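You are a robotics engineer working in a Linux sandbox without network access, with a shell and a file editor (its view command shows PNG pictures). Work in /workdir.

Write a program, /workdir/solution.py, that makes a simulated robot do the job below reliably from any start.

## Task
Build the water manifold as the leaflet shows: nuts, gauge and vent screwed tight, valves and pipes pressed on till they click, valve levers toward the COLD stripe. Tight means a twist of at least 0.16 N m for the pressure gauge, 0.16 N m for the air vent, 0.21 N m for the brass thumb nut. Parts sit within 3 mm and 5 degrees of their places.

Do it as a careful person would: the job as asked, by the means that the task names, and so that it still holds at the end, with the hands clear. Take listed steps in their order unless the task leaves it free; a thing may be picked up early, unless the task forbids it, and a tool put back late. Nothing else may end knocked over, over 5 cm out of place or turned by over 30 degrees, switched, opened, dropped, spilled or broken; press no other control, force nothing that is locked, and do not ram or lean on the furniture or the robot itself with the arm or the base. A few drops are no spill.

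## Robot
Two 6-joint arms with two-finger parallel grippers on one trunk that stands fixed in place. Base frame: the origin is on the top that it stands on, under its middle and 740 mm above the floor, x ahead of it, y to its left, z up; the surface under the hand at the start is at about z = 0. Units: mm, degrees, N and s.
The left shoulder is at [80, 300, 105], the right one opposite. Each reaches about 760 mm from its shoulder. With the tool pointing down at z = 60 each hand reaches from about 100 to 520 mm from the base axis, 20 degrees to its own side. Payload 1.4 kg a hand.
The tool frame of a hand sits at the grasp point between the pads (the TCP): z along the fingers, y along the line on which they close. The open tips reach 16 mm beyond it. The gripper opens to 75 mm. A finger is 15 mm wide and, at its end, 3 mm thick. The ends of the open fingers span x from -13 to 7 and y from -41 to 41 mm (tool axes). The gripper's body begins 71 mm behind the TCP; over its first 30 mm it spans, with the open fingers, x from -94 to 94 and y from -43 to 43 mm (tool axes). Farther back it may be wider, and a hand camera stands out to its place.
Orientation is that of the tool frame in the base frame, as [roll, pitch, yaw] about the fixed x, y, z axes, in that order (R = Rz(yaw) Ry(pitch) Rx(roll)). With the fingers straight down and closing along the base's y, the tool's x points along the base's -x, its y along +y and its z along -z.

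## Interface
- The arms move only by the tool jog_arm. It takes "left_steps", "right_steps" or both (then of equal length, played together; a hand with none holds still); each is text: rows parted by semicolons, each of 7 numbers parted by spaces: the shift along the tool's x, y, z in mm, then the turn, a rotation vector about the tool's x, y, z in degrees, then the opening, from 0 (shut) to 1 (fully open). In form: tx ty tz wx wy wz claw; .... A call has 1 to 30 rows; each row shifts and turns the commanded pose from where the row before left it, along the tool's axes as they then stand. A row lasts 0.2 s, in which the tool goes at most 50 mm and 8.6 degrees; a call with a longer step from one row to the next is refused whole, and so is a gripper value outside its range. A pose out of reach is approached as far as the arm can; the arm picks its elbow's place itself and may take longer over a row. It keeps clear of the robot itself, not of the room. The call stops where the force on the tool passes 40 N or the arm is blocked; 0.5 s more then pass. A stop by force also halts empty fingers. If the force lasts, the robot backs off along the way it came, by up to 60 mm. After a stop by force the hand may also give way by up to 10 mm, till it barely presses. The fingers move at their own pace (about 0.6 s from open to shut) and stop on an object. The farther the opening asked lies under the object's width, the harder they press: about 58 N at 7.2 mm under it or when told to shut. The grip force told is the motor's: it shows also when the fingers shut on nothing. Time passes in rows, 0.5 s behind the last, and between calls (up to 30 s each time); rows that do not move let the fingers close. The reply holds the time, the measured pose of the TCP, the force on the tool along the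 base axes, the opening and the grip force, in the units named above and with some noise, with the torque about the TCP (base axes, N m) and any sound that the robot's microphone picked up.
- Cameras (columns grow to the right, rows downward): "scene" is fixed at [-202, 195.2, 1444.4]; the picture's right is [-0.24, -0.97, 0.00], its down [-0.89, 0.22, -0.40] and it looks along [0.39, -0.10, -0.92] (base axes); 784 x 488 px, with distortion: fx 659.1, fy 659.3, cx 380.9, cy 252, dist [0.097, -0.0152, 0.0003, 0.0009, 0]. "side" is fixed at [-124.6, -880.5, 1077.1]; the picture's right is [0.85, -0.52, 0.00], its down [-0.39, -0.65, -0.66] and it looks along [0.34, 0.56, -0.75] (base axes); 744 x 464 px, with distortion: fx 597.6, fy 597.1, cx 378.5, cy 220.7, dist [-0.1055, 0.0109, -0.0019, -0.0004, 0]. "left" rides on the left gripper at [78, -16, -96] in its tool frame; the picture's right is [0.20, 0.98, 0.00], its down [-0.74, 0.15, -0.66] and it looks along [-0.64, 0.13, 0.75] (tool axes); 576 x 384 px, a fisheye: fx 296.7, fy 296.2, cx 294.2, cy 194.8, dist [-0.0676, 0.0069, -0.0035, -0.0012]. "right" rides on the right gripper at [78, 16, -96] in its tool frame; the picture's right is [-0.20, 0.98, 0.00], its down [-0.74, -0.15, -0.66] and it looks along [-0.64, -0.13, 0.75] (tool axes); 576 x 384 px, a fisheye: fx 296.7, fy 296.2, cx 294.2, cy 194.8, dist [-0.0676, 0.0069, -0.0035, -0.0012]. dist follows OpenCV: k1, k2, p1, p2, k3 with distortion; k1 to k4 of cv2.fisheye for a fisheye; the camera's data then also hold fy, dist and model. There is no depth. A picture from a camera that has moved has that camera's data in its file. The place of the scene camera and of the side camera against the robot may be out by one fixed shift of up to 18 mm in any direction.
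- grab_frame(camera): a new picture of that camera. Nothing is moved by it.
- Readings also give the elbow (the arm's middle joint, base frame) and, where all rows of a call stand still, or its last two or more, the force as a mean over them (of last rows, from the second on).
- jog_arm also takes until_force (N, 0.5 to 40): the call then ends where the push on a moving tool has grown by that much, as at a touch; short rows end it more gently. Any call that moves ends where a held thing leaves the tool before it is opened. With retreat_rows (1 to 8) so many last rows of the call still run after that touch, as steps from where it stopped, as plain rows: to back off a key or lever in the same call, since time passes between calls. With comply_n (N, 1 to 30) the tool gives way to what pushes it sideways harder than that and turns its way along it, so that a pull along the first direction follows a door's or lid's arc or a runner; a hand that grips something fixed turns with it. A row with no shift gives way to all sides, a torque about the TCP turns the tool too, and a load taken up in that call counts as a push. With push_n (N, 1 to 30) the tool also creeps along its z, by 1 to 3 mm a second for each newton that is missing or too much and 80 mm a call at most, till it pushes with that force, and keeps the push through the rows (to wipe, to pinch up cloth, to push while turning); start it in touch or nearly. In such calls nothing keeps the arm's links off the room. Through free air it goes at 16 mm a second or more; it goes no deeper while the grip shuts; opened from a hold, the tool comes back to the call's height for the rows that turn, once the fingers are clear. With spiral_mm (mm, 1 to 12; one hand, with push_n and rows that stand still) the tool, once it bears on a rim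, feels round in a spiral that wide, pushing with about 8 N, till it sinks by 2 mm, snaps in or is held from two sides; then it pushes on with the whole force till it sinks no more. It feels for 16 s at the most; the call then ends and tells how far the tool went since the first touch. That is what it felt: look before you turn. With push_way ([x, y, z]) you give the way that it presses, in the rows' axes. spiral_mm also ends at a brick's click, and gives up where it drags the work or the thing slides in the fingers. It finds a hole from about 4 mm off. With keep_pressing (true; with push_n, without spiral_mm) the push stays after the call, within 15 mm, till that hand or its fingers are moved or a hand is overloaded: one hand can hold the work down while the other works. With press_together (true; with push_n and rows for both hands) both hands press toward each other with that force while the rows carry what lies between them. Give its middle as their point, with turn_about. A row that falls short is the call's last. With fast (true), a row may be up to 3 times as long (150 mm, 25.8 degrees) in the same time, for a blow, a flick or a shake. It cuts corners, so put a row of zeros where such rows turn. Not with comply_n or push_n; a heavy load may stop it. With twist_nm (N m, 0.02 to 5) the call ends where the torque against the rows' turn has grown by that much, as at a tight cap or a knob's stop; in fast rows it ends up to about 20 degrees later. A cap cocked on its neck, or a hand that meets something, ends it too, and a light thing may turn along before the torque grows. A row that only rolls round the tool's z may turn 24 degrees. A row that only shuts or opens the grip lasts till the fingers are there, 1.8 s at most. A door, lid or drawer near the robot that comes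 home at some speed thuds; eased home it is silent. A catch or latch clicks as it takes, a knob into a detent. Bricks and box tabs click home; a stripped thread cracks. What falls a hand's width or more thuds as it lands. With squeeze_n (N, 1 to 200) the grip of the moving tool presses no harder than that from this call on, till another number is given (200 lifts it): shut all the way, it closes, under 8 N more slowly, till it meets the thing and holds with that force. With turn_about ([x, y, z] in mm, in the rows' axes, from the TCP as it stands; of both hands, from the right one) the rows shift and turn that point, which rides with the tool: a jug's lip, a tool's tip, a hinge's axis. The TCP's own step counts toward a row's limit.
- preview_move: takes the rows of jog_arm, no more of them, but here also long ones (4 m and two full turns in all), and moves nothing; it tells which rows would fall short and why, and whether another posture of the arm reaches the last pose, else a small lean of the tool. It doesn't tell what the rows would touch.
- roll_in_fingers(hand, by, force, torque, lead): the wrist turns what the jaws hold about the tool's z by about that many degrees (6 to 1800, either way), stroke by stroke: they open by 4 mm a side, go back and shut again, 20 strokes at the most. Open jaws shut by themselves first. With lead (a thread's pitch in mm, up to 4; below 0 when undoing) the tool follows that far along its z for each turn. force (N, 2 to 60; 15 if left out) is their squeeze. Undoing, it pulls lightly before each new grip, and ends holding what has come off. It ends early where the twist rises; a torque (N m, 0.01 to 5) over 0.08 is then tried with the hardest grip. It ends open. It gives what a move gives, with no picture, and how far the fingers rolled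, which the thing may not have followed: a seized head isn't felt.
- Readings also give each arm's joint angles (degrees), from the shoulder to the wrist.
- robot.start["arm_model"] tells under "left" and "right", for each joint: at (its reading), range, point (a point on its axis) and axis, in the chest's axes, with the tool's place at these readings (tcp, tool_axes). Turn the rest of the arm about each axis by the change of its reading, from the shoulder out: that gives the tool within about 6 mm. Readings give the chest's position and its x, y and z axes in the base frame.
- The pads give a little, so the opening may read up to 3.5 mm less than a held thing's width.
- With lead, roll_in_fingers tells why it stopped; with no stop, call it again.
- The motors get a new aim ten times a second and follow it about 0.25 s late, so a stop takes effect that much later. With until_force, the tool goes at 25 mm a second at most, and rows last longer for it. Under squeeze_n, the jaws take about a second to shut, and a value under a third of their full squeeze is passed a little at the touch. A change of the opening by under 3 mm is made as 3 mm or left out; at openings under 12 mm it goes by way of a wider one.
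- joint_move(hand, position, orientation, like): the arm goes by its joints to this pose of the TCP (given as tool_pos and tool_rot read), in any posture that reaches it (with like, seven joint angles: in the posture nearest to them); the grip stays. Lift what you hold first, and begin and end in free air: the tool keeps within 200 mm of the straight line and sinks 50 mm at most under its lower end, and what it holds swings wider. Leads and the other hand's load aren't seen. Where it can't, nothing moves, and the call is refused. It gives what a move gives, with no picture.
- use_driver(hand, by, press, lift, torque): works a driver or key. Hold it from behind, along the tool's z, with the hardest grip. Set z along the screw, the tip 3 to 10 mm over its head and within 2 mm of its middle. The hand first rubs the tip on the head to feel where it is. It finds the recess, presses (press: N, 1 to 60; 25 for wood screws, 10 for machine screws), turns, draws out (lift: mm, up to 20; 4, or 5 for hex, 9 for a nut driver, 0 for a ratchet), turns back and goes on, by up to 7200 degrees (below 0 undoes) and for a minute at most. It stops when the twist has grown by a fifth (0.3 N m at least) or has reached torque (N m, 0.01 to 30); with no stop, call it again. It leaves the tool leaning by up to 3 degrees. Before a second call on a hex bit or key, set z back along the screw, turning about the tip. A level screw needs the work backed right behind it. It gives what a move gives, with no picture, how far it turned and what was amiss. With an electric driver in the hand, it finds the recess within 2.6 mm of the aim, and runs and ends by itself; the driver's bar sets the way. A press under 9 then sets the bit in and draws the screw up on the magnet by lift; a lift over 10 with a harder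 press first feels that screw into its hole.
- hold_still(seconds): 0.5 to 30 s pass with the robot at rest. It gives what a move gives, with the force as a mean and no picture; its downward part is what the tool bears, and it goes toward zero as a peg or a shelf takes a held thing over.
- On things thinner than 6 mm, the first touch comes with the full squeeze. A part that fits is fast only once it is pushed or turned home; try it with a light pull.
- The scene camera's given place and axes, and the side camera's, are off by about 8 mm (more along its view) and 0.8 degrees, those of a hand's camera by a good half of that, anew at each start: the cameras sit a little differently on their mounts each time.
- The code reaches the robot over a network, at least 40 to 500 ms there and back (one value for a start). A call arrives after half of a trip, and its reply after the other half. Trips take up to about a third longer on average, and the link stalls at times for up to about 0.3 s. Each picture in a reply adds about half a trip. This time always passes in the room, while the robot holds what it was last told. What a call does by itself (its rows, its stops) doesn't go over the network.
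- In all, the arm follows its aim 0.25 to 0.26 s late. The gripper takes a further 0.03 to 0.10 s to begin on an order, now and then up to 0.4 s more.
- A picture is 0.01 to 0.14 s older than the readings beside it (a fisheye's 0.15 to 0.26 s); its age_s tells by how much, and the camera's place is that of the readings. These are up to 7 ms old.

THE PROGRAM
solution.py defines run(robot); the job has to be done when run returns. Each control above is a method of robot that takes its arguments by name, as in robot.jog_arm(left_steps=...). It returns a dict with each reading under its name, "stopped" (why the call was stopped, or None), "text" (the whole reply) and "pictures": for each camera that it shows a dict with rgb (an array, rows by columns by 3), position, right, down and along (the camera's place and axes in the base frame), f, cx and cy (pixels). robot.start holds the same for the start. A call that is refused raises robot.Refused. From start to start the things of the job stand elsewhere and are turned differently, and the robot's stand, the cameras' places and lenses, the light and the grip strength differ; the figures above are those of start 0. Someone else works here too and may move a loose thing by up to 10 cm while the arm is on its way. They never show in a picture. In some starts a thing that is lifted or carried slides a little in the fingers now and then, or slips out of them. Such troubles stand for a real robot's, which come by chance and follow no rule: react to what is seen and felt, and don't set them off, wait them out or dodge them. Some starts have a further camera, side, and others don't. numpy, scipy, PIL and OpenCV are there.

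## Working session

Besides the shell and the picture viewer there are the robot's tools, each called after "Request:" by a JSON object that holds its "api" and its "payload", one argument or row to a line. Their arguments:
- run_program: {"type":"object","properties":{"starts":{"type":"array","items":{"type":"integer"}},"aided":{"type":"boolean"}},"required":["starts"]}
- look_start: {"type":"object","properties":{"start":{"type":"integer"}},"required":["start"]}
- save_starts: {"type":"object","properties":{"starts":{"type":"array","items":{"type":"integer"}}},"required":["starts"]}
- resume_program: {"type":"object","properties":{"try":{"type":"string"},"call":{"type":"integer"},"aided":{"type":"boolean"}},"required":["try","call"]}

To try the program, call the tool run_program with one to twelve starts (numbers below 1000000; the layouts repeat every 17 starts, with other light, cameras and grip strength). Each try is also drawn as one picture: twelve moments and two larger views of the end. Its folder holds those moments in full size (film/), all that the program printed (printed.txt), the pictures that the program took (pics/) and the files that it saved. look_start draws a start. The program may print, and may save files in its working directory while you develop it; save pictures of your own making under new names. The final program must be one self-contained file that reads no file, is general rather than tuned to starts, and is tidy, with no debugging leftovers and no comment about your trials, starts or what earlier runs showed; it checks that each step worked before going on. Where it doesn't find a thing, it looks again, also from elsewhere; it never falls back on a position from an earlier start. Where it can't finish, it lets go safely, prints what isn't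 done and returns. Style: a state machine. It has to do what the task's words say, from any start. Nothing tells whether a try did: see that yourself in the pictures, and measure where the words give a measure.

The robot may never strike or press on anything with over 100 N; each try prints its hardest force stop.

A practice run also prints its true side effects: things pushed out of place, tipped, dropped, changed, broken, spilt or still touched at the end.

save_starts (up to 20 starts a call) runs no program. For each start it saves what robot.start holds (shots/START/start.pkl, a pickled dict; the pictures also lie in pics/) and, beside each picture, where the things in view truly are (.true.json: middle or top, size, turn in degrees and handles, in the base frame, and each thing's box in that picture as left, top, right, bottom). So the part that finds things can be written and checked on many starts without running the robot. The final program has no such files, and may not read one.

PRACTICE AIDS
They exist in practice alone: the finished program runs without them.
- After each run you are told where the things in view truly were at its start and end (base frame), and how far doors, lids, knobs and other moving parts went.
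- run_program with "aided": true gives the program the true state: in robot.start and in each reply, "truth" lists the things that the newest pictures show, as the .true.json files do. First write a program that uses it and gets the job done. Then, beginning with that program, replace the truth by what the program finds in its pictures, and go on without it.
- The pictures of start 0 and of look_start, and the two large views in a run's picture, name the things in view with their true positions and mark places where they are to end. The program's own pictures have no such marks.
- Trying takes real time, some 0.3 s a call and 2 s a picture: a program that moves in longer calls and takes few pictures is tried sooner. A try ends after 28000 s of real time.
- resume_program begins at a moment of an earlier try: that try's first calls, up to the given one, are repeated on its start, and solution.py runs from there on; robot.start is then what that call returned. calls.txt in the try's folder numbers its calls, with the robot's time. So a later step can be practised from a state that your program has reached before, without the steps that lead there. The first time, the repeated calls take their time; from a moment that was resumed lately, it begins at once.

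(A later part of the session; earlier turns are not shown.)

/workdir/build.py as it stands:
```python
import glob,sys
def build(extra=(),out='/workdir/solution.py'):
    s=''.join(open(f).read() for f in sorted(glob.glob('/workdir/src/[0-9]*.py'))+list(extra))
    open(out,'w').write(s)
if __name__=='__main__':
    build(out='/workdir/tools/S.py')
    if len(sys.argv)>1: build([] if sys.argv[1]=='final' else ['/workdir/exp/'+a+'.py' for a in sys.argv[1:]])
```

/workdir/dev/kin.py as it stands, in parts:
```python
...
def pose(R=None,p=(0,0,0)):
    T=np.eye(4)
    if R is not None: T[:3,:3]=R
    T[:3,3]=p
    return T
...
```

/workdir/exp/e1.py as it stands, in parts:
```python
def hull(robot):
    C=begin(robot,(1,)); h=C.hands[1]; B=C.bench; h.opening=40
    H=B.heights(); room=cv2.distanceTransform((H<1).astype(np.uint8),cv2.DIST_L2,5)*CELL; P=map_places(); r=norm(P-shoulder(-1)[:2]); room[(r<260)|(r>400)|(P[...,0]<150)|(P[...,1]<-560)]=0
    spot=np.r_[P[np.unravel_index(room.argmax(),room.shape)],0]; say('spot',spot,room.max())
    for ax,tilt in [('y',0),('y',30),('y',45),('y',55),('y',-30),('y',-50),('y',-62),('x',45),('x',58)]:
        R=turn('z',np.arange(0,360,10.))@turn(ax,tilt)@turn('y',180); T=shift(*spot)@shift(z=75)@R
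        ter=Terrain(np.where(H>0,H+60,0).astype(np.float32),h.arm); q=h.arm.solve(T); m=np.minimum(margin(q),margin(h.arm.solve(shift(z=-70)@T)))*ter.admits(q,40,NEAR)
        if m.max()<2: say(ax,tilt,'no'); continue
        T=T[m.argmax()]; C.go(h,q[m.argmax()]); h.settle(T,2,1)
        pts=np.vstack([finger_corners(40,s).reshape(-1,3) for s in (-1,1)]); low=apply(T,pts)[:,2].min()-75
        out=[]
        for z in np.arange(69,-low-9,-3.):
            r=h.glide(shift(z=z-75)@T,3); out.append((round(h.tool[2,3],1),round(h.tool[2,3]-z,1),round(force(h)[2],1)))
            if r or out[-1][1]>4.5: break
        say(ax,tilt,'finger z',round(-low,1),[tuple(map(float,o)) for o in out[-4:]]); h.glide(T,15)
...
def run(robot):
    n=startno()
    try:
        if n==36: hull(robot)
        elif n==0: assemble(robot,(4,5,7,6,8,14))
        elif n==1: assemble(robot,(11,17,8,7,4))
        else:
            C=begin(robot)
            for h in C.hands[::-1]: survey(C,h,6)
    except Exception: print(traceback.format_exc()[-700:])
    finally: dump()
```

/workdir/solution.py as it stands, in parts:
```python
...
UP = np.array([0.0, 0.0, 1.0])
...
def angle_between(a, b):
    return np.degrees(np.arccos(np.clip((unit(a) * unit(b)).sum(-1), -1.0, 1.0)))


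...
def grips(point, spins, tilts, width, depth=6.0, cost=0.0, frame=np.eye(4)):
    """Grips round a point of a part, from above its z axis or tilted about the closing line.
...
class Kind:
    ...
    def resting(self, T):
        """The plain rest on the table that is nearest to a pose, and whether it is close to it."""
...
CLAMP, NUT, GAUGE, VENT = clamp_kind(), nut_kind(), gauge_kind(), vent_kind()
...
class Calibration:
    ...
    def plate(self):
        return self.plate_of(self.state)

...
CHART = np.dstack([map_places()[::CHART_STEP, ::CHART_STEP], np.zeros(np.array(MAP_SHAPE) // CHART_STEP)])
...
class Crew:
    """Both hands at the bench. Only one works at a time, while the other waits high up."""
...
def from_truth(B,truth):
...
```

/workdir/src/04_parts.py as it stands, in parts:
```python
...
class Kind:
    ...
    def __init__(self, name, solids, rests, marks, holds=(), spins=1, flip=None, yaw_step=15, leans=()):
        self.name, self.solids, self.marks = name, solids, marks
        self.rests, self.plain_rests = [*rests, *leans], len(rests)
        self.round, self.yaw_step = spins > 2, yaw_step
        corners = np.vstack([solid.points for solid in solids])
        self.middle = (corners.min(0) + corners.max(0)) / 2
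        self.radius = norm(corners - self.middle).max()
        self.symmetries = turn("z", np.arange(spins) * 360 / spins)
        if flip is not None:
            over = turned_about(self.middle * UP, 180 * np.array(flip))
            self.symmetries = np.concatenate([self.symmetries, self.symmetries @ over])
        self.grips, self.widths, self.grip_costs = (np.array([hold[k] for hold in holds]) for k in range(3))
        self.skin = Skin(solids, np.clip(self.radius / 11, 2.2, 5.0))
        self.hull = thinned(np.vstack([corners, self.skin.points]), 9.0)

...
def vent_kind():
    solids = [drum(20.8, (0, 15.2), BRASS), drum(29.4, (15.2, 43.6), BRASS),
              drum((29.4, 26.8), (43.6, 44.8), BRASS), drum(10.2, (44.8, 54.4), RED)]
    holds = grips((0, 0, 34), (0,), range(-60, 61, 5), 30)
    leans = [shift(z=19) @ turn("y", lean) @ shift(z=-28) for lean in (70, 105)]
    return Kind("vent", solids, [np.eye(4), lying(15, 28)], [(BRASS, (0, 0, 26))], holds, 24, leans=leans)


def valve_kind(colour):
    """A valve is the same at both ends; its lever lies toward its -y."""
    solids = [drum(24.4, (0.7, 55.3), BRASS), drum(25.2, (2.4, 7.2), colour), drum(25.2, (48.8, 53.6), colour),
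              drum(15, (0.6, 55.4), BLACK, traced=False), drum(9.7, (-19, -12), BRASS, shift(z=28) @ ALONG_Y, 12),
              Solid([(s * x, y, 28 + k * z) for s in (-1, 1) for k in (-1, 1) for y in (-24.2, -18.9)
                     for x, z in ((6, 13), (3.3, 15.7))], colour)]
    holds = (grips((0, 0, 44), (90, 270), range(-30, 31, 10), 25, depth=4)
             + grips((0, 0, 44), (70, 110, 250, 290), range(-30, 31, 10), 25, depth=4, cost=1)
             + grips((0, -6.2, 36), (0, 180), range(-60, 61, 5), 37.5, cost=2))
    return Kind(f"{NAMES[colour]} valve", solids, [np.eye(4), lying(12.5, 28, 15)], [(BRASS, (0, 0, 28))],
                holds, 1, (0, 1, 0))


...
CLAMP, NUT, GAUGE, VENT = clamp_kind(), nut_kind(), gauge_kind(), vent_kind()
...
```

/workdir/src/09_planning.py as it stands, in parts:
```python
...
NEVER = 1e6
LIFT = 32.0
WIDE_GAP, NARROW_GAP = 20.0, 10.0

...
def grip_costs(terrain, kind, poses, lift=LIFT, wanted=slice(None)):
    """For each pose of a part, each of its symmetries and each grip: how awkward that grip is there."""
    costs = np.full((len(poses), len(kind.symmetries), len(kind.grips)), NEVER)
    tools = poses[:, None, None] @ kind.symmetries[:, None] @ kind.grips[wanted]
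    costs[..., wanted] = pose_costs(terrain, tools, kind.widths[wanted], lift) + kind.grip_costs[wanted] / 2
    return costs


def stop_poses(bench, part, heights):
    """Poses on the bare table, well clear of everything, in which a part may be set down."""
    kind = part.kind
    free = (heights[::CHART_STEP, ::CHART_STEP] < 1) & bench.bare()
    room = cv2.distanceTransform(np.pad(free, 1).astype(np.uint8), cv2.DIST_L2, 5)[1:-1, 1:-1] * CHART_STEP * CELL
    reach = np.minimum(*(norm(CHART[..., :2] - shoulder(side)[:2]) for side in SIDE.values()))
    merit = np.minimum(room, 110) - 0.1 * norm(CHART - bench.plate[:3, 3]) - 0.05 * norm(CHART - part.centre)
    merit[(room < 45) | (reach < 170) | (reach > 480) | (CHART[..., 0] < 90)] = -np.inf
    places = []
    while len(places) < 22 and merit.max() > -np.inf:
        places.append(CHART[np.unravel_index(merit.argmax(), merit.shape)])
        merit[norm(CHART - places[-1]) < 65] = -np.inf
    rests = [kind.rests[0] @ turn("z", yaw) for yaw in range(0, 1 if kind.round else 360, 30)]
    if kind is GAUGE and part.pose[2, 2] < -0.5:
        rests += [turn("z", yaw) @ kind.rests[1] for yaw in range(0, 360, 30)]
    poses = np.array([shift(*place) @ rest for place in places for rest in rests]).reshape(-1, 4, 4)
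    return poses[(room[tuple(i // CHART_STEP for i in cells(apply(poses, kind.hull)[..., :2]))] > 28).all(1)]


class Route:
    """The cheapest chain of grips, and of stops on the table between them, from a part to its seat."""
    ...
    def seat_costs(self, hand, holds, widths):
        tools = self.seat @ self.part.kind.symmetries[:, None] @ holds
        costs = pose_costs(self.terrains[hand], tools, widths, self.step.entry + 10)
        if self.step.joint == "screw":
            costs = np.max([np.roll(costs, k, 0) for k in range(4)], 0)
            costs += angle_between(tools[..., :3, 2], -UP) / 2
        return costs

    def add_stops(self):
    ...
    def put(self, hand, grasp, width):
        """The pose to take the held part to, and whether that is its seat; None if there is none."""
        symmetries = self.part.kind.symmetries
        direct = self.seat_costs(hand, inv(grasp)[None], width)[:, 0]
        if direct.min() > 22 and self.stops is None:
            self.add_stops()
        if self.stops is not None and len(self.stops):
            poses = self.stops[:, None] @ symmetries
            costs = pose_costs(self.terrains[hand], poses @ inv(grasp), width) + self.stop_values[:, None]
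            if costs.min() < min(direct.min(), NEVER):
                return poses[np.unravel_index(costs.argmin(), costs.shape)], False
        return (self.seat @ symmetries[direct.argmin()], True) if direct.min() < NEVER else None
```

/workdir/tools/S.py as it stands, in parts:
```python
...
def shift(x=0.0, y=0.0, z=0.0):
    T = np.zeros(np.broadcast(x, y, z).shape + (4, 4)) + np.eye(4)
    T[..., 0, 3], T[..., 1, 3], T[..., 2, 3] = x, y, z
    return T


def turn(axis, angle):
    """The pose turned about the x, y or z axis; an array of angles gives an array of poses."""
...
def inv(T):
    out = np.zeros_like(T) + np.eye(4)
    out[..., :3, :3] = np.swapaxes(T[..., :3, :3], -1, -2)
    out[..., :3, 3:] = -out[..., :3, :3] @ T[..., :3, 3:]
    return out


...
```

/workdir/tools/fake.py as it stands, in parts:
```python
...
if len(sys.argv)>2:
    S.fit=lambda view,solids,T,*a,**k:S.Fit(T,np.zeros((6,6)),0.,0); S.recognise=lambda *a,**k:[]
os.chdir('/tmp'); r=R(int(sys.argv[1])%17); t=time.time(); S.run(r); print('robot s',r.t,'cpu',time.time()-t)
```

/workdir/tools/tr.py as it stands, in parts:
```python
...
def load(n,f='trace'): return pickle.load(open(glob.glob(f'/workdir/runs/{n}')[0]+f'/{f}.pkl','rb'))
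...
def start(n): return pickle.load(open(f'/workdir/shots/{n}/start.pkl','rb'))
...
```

```bash
cd /workdir && sed -i 's/S.recognise=lambda \*a,\*\*k:\[\]/S.recognise=lambda *a,**k:[]; S.Bench.walls=lambda s:((S.map_places()[...,0]>560)\&(np.abs(S.map_places()[...,1])<200)).astype(np.float32)*2000/' tools/fake.py && python tools/fake.py 0 x | cut -c1-170 | grep -v "hover\|truth\|look\|roll\|push";  python tools/fake.py 36 x | cut -c1-170 ; python tools/fake.py 20 x | cut -c1-170
```

```text
[22] left False [-0.0, -0.0, -0.0, -0.0, -0.0] [319.  36. -92.]
[41] right False [-0.0, -0.0, -0.0, -0.0, -0.0] [319.  36. -92.]
[49] red bar left grip 3 tilt 0.0 cpu 0.1
[70]  offer held 0.0 [ 0.  0.  0. -0. -0.  0.] plate 0.0 [0. 0. 0. 0. 0. 0.] miss [-0.8 -0.2 -2.1] droop [-0.07 -0.29 -0.31  0.23 -0.14 -0.16] tilt 0.0
[72]  laid None [-0.3 -0.8 -4.  -0.   0.3  0.1] [ 0.   0.  -0.4]
[79] blue bar left grip 3 tilt 0.0 cpu 0.1
[100]  offer held 0.0 [ 0. -0.  0. -0.  0. -0.] plate 0.0 [0. 0. 0. 0. 0. 0.] miss [-0.8  0.1 -1.9] droop [-0.07 -0.29 -0.31  0.23 -0.14 -0.16] tilt 0.0
[102]  laid None [-0.5 -0.7 -3.8  0.   0.3  0.1] [ 0.   0.  -0.4]
[109] clamp left grip 18 tilt 10.0 cpu 0.1
st recent call last):
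  File "/workdir/solution.py", line 1767, in run
    elif n==0: assemble(robot,(4,5,7,6,8,14))
               ~~~~~~~~^^^^^^^^^^^^^^^^^^^^^^
  File "/workdir/solution.py", line 1744, in assemble
    for st in S[:4]: lay(C,st)
                     ~~~^^^^^^
  File "/workdir/solution.py", line 1724, in lay
    h,pose=bring(C,step); pose=offer(C,h,step,pose); r=h.glide(shift(z=-2)@pose@inv(C.holds[h].grasp),5); say(' laid',r,where(C,h,pose),force(h)); seated(C,h,step)
           ~~~~~^^^^^^^^
  File "/workdir/solution.py", line 1720, in bring
    if put is None: raise Setback('nowhere to put')
                    ^^^^^^^^^^^^^^^^^^^^^^^^^^^^^^^
sol.Setback: nowhere to put

robot s 128.30000000000092 cpu 2.2581686973571777
[22] right False [-0.0, -0.0, -0.0, -0.0, -0.0] [325.  50. -90.]
[22] spot [ 150. -560.    0.] 189.23645
[49] y 0 finger z 16.0 [(18.2, 0.2, -0.1), (14.9, -0.1, -0.1), (12.1, 0.1, -0.1), (9.0, -0.0, -0.1)]
[76] y 30 finger z 15.9 [(18.0, 0.0, -0.1), (14.0, -1.0, -0.1), (12.0, -0.0, -0.1), (8.0, -1.0, -0.1)]
[108] y 45 finger z 15.6 [(16.8, -1.2, -0.1), (13.2, -1.8, -0.1), (10.7, -1.3, -0.1), (8.3, -0.7, -0.1)]
[130] y 55 finger z 24.8 [(25.3, -1.7, -0.1), (22.6, -1.4, -0.1), (19.9, -1.1, -0.1), (16.3, -1.7, -0.1)]
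[158] y -30 finger z 16.8 [(16.2, -1.8, -0.1), (16.8, 1.8, -0.1), (10.2, -1.8, -0.1), (10.8, 1.8, -0.1)]
[185] y -50 finger z 14.7 [(14.6, -0.4, -0.1), (10.0, -2.0, -0.1), (8.5, -0.5, -0.1), (4.0, -2.0, -0.1)]
[211] y -62 finger z 13.4 [(13.1, -1.9, -0.1), (11.1, -0.9, -0.1), (7.1, -1.9, -0.1), (5.1, -0.9, -0.1)]
[235] x 45 finger z 27.4 [(30.8, 0.8, -0.1), (25.2, -1.8, -0.1), (24.3, 0.3, -0.1), (19.2, -1.8, -0.1)]
[256] x 58 finger z 27.8 [(29.0, -1.0, -0.1), (25.2, -1.8, -0.1), (22.4, -1.6, -0.1), (19.2, -1.8, -0.1)]
robot s 257.79999999999666 cpu 1.4254326820373535
[28] left False [-0.0, -0.0, -0.0, -0.0, -0.0] [ 320. -328.  179.]
[49] right False [-0.0, -0.0, -0.0, -0.0, -0.0] [ 320. -328.  179.]
robot s 109.60000000000078 cpu 3.240215539932251
```

```bash
cd /workdir && python - <<'E'
p='src/09_planning.py'; s=open(p).read()
s=s.replace("""        symmetries = self.part.kind.symmetries
        direct = self.seat_costs(hand, inv(grasp)[None], width)[:, 0]""","""        symmetries, hold = self.part.kind.symmetries, inv(grasp) @ shift(z=-GRIP_SLACK)
        direct = self.seat_costs(hand, hold[None], width)[:, 0]""")
s=s.replace("poses @ inv(grasp), width)","poses @ hold, width)")
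s=s.replace("LIFT = 32.0\n","LIFT, GRIP_SLACK = 32.0, 3.0\n")
open(p,'w').write(s)
p='exp/e1.py'; s=open(p).read()
s=s.replace("np.arange(69,-low-9,-3.)","np.arange(min(69,22-low+abs(tilt)*.6),-low-12,-3.)")
open(p,'w').write(s)
E
python build.py lab e1; python tools/fake.py 0 x | cut -c1-170 | grep -v "hover\|truth\|look\|roll\|push\|offer"; python tools/fake.py 1 x | cut -c1-170 | grep -v "hover\|truth\|look\|roll\|push\|offer"
```

```text
[22] left False [-0.0, -0.0, -0.0, -0.0, -0.0] [319.  36. -92.]
[41] right False [-0.0, -0.0, -0.0, -0.0, -0.0] [319.  36. -92.]
[49] red bar left grip 3 tilt 0.0 cpu 0.1
[72]  laid None [-0.3 -0.8 -4.  -0.   0.3  0.1] [ 0.   0.  -0.4]
[79] blue bar left grip 3 tilt 0.0 cpu 0.1
[102]  laid None [-0.5 -0.7 -3.8  0.   0.3  0.1] [ 0.   0.  -0.4]
[109] clamp left grip 18 tilt 10.0 cpu 0.1
[136]  laid None [ 0.  -0.7 -3.8 -0.1  0.3  0.1] [ 0.   0.  -0.4]
[143] clamp left grip 5 tilt 20.0 cpu 0.1
[169]  laid None [ 1.3 -0.2  4.7  0.6 -0.7 -0. ] [ 0.   0.  -0.4]
[178] nut left grip 1 tilt 20.0 cpu 0.1
[205] nut left grip 8 tilt 30.0 cpu 0.1
[238] gauge right grip 12 tilt 0.0 cpu 0.1
[276] SETBACK no grip
[287] SETBACK no grip
[298] red pipe right grip 9 tilt 30.0 cpu 0.1
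[331] SETBACK the right arm does not reach
robot s 334.89999999999213 cpu 4.4095330238342285
[21] left False [-0.0, -0.0, -0.0, -0.0, -0.0] [301.  95. -89.]
[41] right False [-0.0, -0.0, -0.0, -0.0, -0.0] [301.  95. -89.]
[49] red bar left grip 3 tilt 0.0 cpu 0.1
[73]  laid None [-0.4 -0.8 -3.8 -0.   0.3  0.1] [0.5 0.1 0.7]
[80] blue bar left grip 3 tilt 0.0 cpu 0.1
[104]  laid None [-0.7 -0.6 -3.6  0.   0.3  0.1] [0.5 0.1 0.7]
[111] clamp left grip 3 tilt 0.0 cpu 0.1
[132]  laid None [-0.  -0.7 -3.7 -0.2  0.3  0.1] [0.5 0.1 0.7]
[139] clamp left grip 4 tilt 10.0 cpu 0.1
[160]  laid None [-0.  -0.3 -2.9  0.   0.1  0. ] [0.5 0.1 0.7]
[168] SETBACK no grip
[179] blue pipe left grip 9 tilt 30.0 cpu 0.1
[217] SETBACK no grip
[225] gauge right grip 12 tilt 0.0 cpu 0.1
[261] nut left grip 3 tilt 5.0 cpu 0.1
robot s 289.29999999999416 cpu 4.138831853866577
```

```bash
cd /workdir && sed -i 's|costs += angle_between(tools\[..., :3, 2\], -UP) / 2|costs += 2 * angle_between(tools[..., :3, 2], -UP)|' src/09_planning.py && python build.py lab e1 && cat > tools/plan.py <<'E'
import sys,importlib.util,pickle,json,time,numpy as np
spec=importlib.util.spec_from_file_location('sol','/workdir/solution.py'); S=importlib.util.module_from_spec(spec); sys.modules['sol']=S; spec.loader.exec_module(S)
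from sol import *
def setup(n):
    class R: start=pickle.load(open(f'/workdir/shots/{n}/start.pkl','rb'))
    C=Crew(R); from_truth(C.bench,json.load(open(f'/workdir/shots/{n}/pics/000_scene.true.json'))['things'])
    C.bench.seen+=1; C.bench.wood+=1; C.bench.wood[(CHART[...,0]>560)&(np.abs(CHART[...,1]-C.bench.plate[1,3]*.5)<200)]=0
    return C
if __name__=='__main__':
    C=setup(0); B=C.bench
    for st in B.steps[:6]: st.done=True
    for st in (B.steps[6],B.steps[11]):
        part=[p for p in B.loose if p.kind is st.kind][0]; K=part.kind; part.pose=K.resting(part.pose)[0]
        R=Route(B,C.hands,part,st); R.add_stops(); h=C.hands[1]
        here=grip_costs(R.terrains[h],K,part.pose[None])[0].min(0); stop=grip_costs(R.terrains[h],K,R.stops).min((0,1))
        print(K.name,len(R.stops))
        for g in range(len(K.grips)):
            if min(here[g],stop[g])<NEVER and (K is VENT or K.widths[g]>30): print(g,angle_between(K.grips[g][:3,2],-UP).round(),np.sign(K.grips[g][2,0]),[round(min(x,99)) for x in (here[g],stop[g],R.finish[h][g])],end='; ')
E
python tools/plan.py
```

```text
vent 22
0 60.0 1.0 [3, 99, 99]; 1 55.0 1.0 [3, 99, 99]; 2 50.0 1.0 [99, 4, 99]; 3 45.0 1.0 [99, 4, 99]; 4 40.0 1.0 [99, 3, 99]; 5 35.0 1.0 [99, 3, 99]; 6 30.0 1.0 [99, 3, 99]; 7 25.0 1.0 [99, 2, 99]; 8 20.0 1.0 [99, 2, 99]; 9 15.0 1.0 [99, 1, 34]; 10 10.0 1.0 [99, 1, 23]; 11 5.0 1.0 [99, 0, 12]; 12 0.0 -1.0 [99, 0, 1]; 13 5.0 -1.0 [99, 0, 11]; 14 10.0 -1.0 [99, 1, 21]; 15 15.0 -1.0 [99, 1, 31]; 16 20.0 -1.0 [99, 2, 42]; 17 25.0 -1.0 [99, 2, 52]; 18 30.0 -1.0 [99, 3, 63]; 19 35.0 -1.0 [99, 3, 73]; 20 40.0 -1.0 [99, 3, 83]; 21 45.0 -1.0 [99, 4, 94]; 22 50.0 -1.0 [99, 4, 99]; 23 55.0 -1.0 [99, 5, 99]; blue valve 262
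43 55.0 1.0 [99, 6, 99]; 44 50.0 1.0 [99, 5, 99]; 45 45.0 1.0 [99, 5, 99]; 46 40.0 1.0 [99, 4, 99]; 47 35.0 1.0 [99, 4, 99]; 48 30.0 1.0 [99, 4, 99]; 49 25.0 1.0 [99, 3, 99]; 50 20.0 1.0 [99, 3, 99]; 51 15.0 1.0 [99, 2, 99]; 52 10.0 1.0 [99, 2, 99]; 53 5.0 1.0 [99, 1, 99]; 54 0.0 -1.0 [99, 1, 99]; 55 5.0 -1.0 [99, 1, 99]; 56 10.0 -1.0 [99, 2, 99]; 57 15.0 -1.0 [99, 2, 99]; 58 20.0 -1.0 [99, 3, 99]; 59 25.0 -1.0 [99, 3, 99]; 60 30.0 -1.0 [99, 4, 99]; 61 35.0 -1.0 [99, 4, 99]; 62 40.0 -1.0 [99, 4, 99]; 63 45.0 -1.0 [99, 5, 99]; 64 50.0 -1.0 [99, 5, 99]; 65 55.0 -1.0 [99, 6, 99]; 68 55.0 1.0 [99, 6, 99]; 69 50.0 1.0 [99, 5, 99]; 70 45.0 1.0 [99, 5, 99]; 71 40.0 1.0 [99, 4, 99]; 72 35.0 1.0 [99, 4, 99]; 73 30.0 1.0 [99, 4, 99]; 74 25.0 1.0 [99, 3, 99]; 75 20.0 1.0 [99, 3, 99]; 76 15.0 1.0 [99, 2, 99]; 77 10.0 1.0 [99, 2, 99]; 78 5.0 1.0 [99, 1, 99]; 79 0.0 -1.0 [99, 1, 99]; 80 5.0 -1.0 [99, 1, 99]; 81 10.0 -1.0 [99, 2, 99]; 82 15.0 -1.0 [99, 2, 4]; 83 20.0 -1.0 [99, 3, 3]; 84 25.0 -1.0 [99, 3, 3]; 85 30.0 -1.0 [99, 4, 4]; 86 35.0 -1.0 [99, 4, 4]; 87 40.0 -1.0 [99, 4, 4]; 88 45.0 -1.0 [99, 5, 5]; 89 50.0 -1.0 [99, 5, 5]; 90 55.0 -1.0 [99, 6, 6]; 
```

```bash
cd /workdir && python - <<'E'
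p='src/09_planning.py'; s=open(p).read()
s=s.replace("""    if kind is GAUGE and part.pose[2, 2] < -0.5:
        rests += [turn("z", yaw) @ kind.rests[1] for yaw in range(0, 360, 30)]
""","""    if kind.stops_lying:
        rests += [turn("z", yaw) @ kind.rests[1] for yaw in range(0, 360, 30)]
""")
open(p,'w').write(s)
p='src/04_parts.py'; s=open(p).read()
s=s.replace("        self.round, self.yaw_step = spins > 2, yaw_step\n","        self.round, self.yaw_step = spins > 2, yaw_step\n        self.stops_lying = any(word in name for word in ('gauge','vent','valve'))\n")
s=s.replace("""             + grips((0, -6.2, 36), (0, 180), range(-60, 61, 5), 37.5, cost=2))""","""             + grips((0, -6.2, 36), (0, 180), range(-30, 31, 10), 37.5, cost=2))
    for side in (-15, 15):
        holds += grips((0, 0, 36), (0, 180), [-60, -55, -50, -45, -40, -35, -30, 30, 35, 40, 45, 50, 55, 60, -90, 90, -75, 75], 38.5, cost=2,
                       frame=turn("z", side) @ shift(y=-6.6))""")
s=s.replace("holds = grips((0, 0, 34), (0,), range(-60, 61, 5), 30)","holds = grips((0, 0, 36), (0,), range(-60, 61, 5), 30, 7) + grips((0, 0, 30), (0,), (-90, -75, 75, 90), 30)")
open(p,'w').write(s)
E
python build.py lab e1; python tools/fake.py 0 x | cut -c1-170 | grep -v "hover\|truth\|look\|roll\|push\|offer\|laid"; python tools/fake.py 1 x | cut -c1-170 | grep -v "hover\|truth\|look\|roll\|push\|offer\|laid"
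```

```text
[22] left False [-0.0, -0.0, -0.0, -0.0, -0.0] [319.  36. -92.]
[41] right False [-0.0, -0.0, -0.0, -0.0, -0.0] [319.  36. -92.]
[49] red bar left grip 3 tilt 0.0 cpu 0.1
[79] blue bar left grip 3 tilt 0.0 cpu 0.1
[109] clamp left grip 18 tilt 10.0 cpu 0.1
[143] clamp left grip 5 tilt 20.0 cpu 0.1
[178] nut left grip 8 tilt 30.0 cpu 0.2
[200]  down None [ 0.1 -0.7 -2.2 -0.2  0.2  0. ] tilt 30.0 [ 0.   0.  -0.4]
[203] nut left grip 4 tilt 0.0 cpu 0.0
[229] nut left grip 8 tilt 30.0 cpu 0.2
[253]  down None [-0.3 -0.6 -2.5  0.   0.1  0.1] tilt 30.0 [ 0.   0.  -0.4]
[256] nut right grip 4 tilt 0.0 cpu 0.0
[289] gauge right grip 12 tilt 0.0 cpu 0.1
[320] vent right grip 1 tilt 35.0 cpu 0.4
[340]  down None [ 0.2  0.4 -2.1  0.6  0.3  0.6] tilt 55.0 [-0.5 -0.1 -0.6]
[343] vent right grip 12 tilt 0.0 cpu 0.0
[380] SETBACK no grip
[390] red pipe right grip 9 tilt 30.0 cpu 0.2
[424] SETBACK the right arm does not reach
robot s 427.59999999998837 cpu 5.581807851791382
[21] left False [-0.0, -0.0, -0.0, -0.0, -0.0] [301.  95. -89.]
[41] right False [-0.0, -0.0, -0.0, -0.0, -0.0] [301.  95. -89.]
[49] red bar left grip 3 tilt 0.0 cpu 0.1
[80] blue bar left grip 3 tilt 0.0 cpu 0.1
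[111] clamp left grip 3 tilt 0.0 cpu 0.1
[139] clamp left grip 4 tilt 10.0 cpu 0.1
[168] blue valve left grip 127 tilt 15.0 cpu 0.5
[195]  down None [-2.1 -0.9 -0.6 -0.7 -0.5 -0.2] tilt 15.0 [0.5 0.1 0.7]
[198] blue valve left grip 67 tilt 40.0 cpu 0.0
[243] blue pipe left grip 9 tilt 30.0 cpu 0.1
[281] red valve left grip 67 tilt 40.0 cpu 0.1
[326] gauge right grip 12 tilt 0.0 cpu 0.1
[361] nut left grip 3 tilt 5.0 cpu 0.1
robot s 389.89999999998986 cpu 4.719794511795044
```

```bash
cd /workdir && sed -i 's/assemble(robot,(4,5,7,6,8,14))/assemble(robot,(4,7,6,11,17))/; s/assemble(robot,(11,17,8,7,4))/assemble(robot,(11,17,12,18,7))/' exp/e1.py && python build.py lab e1
```

```text
(no output)
```

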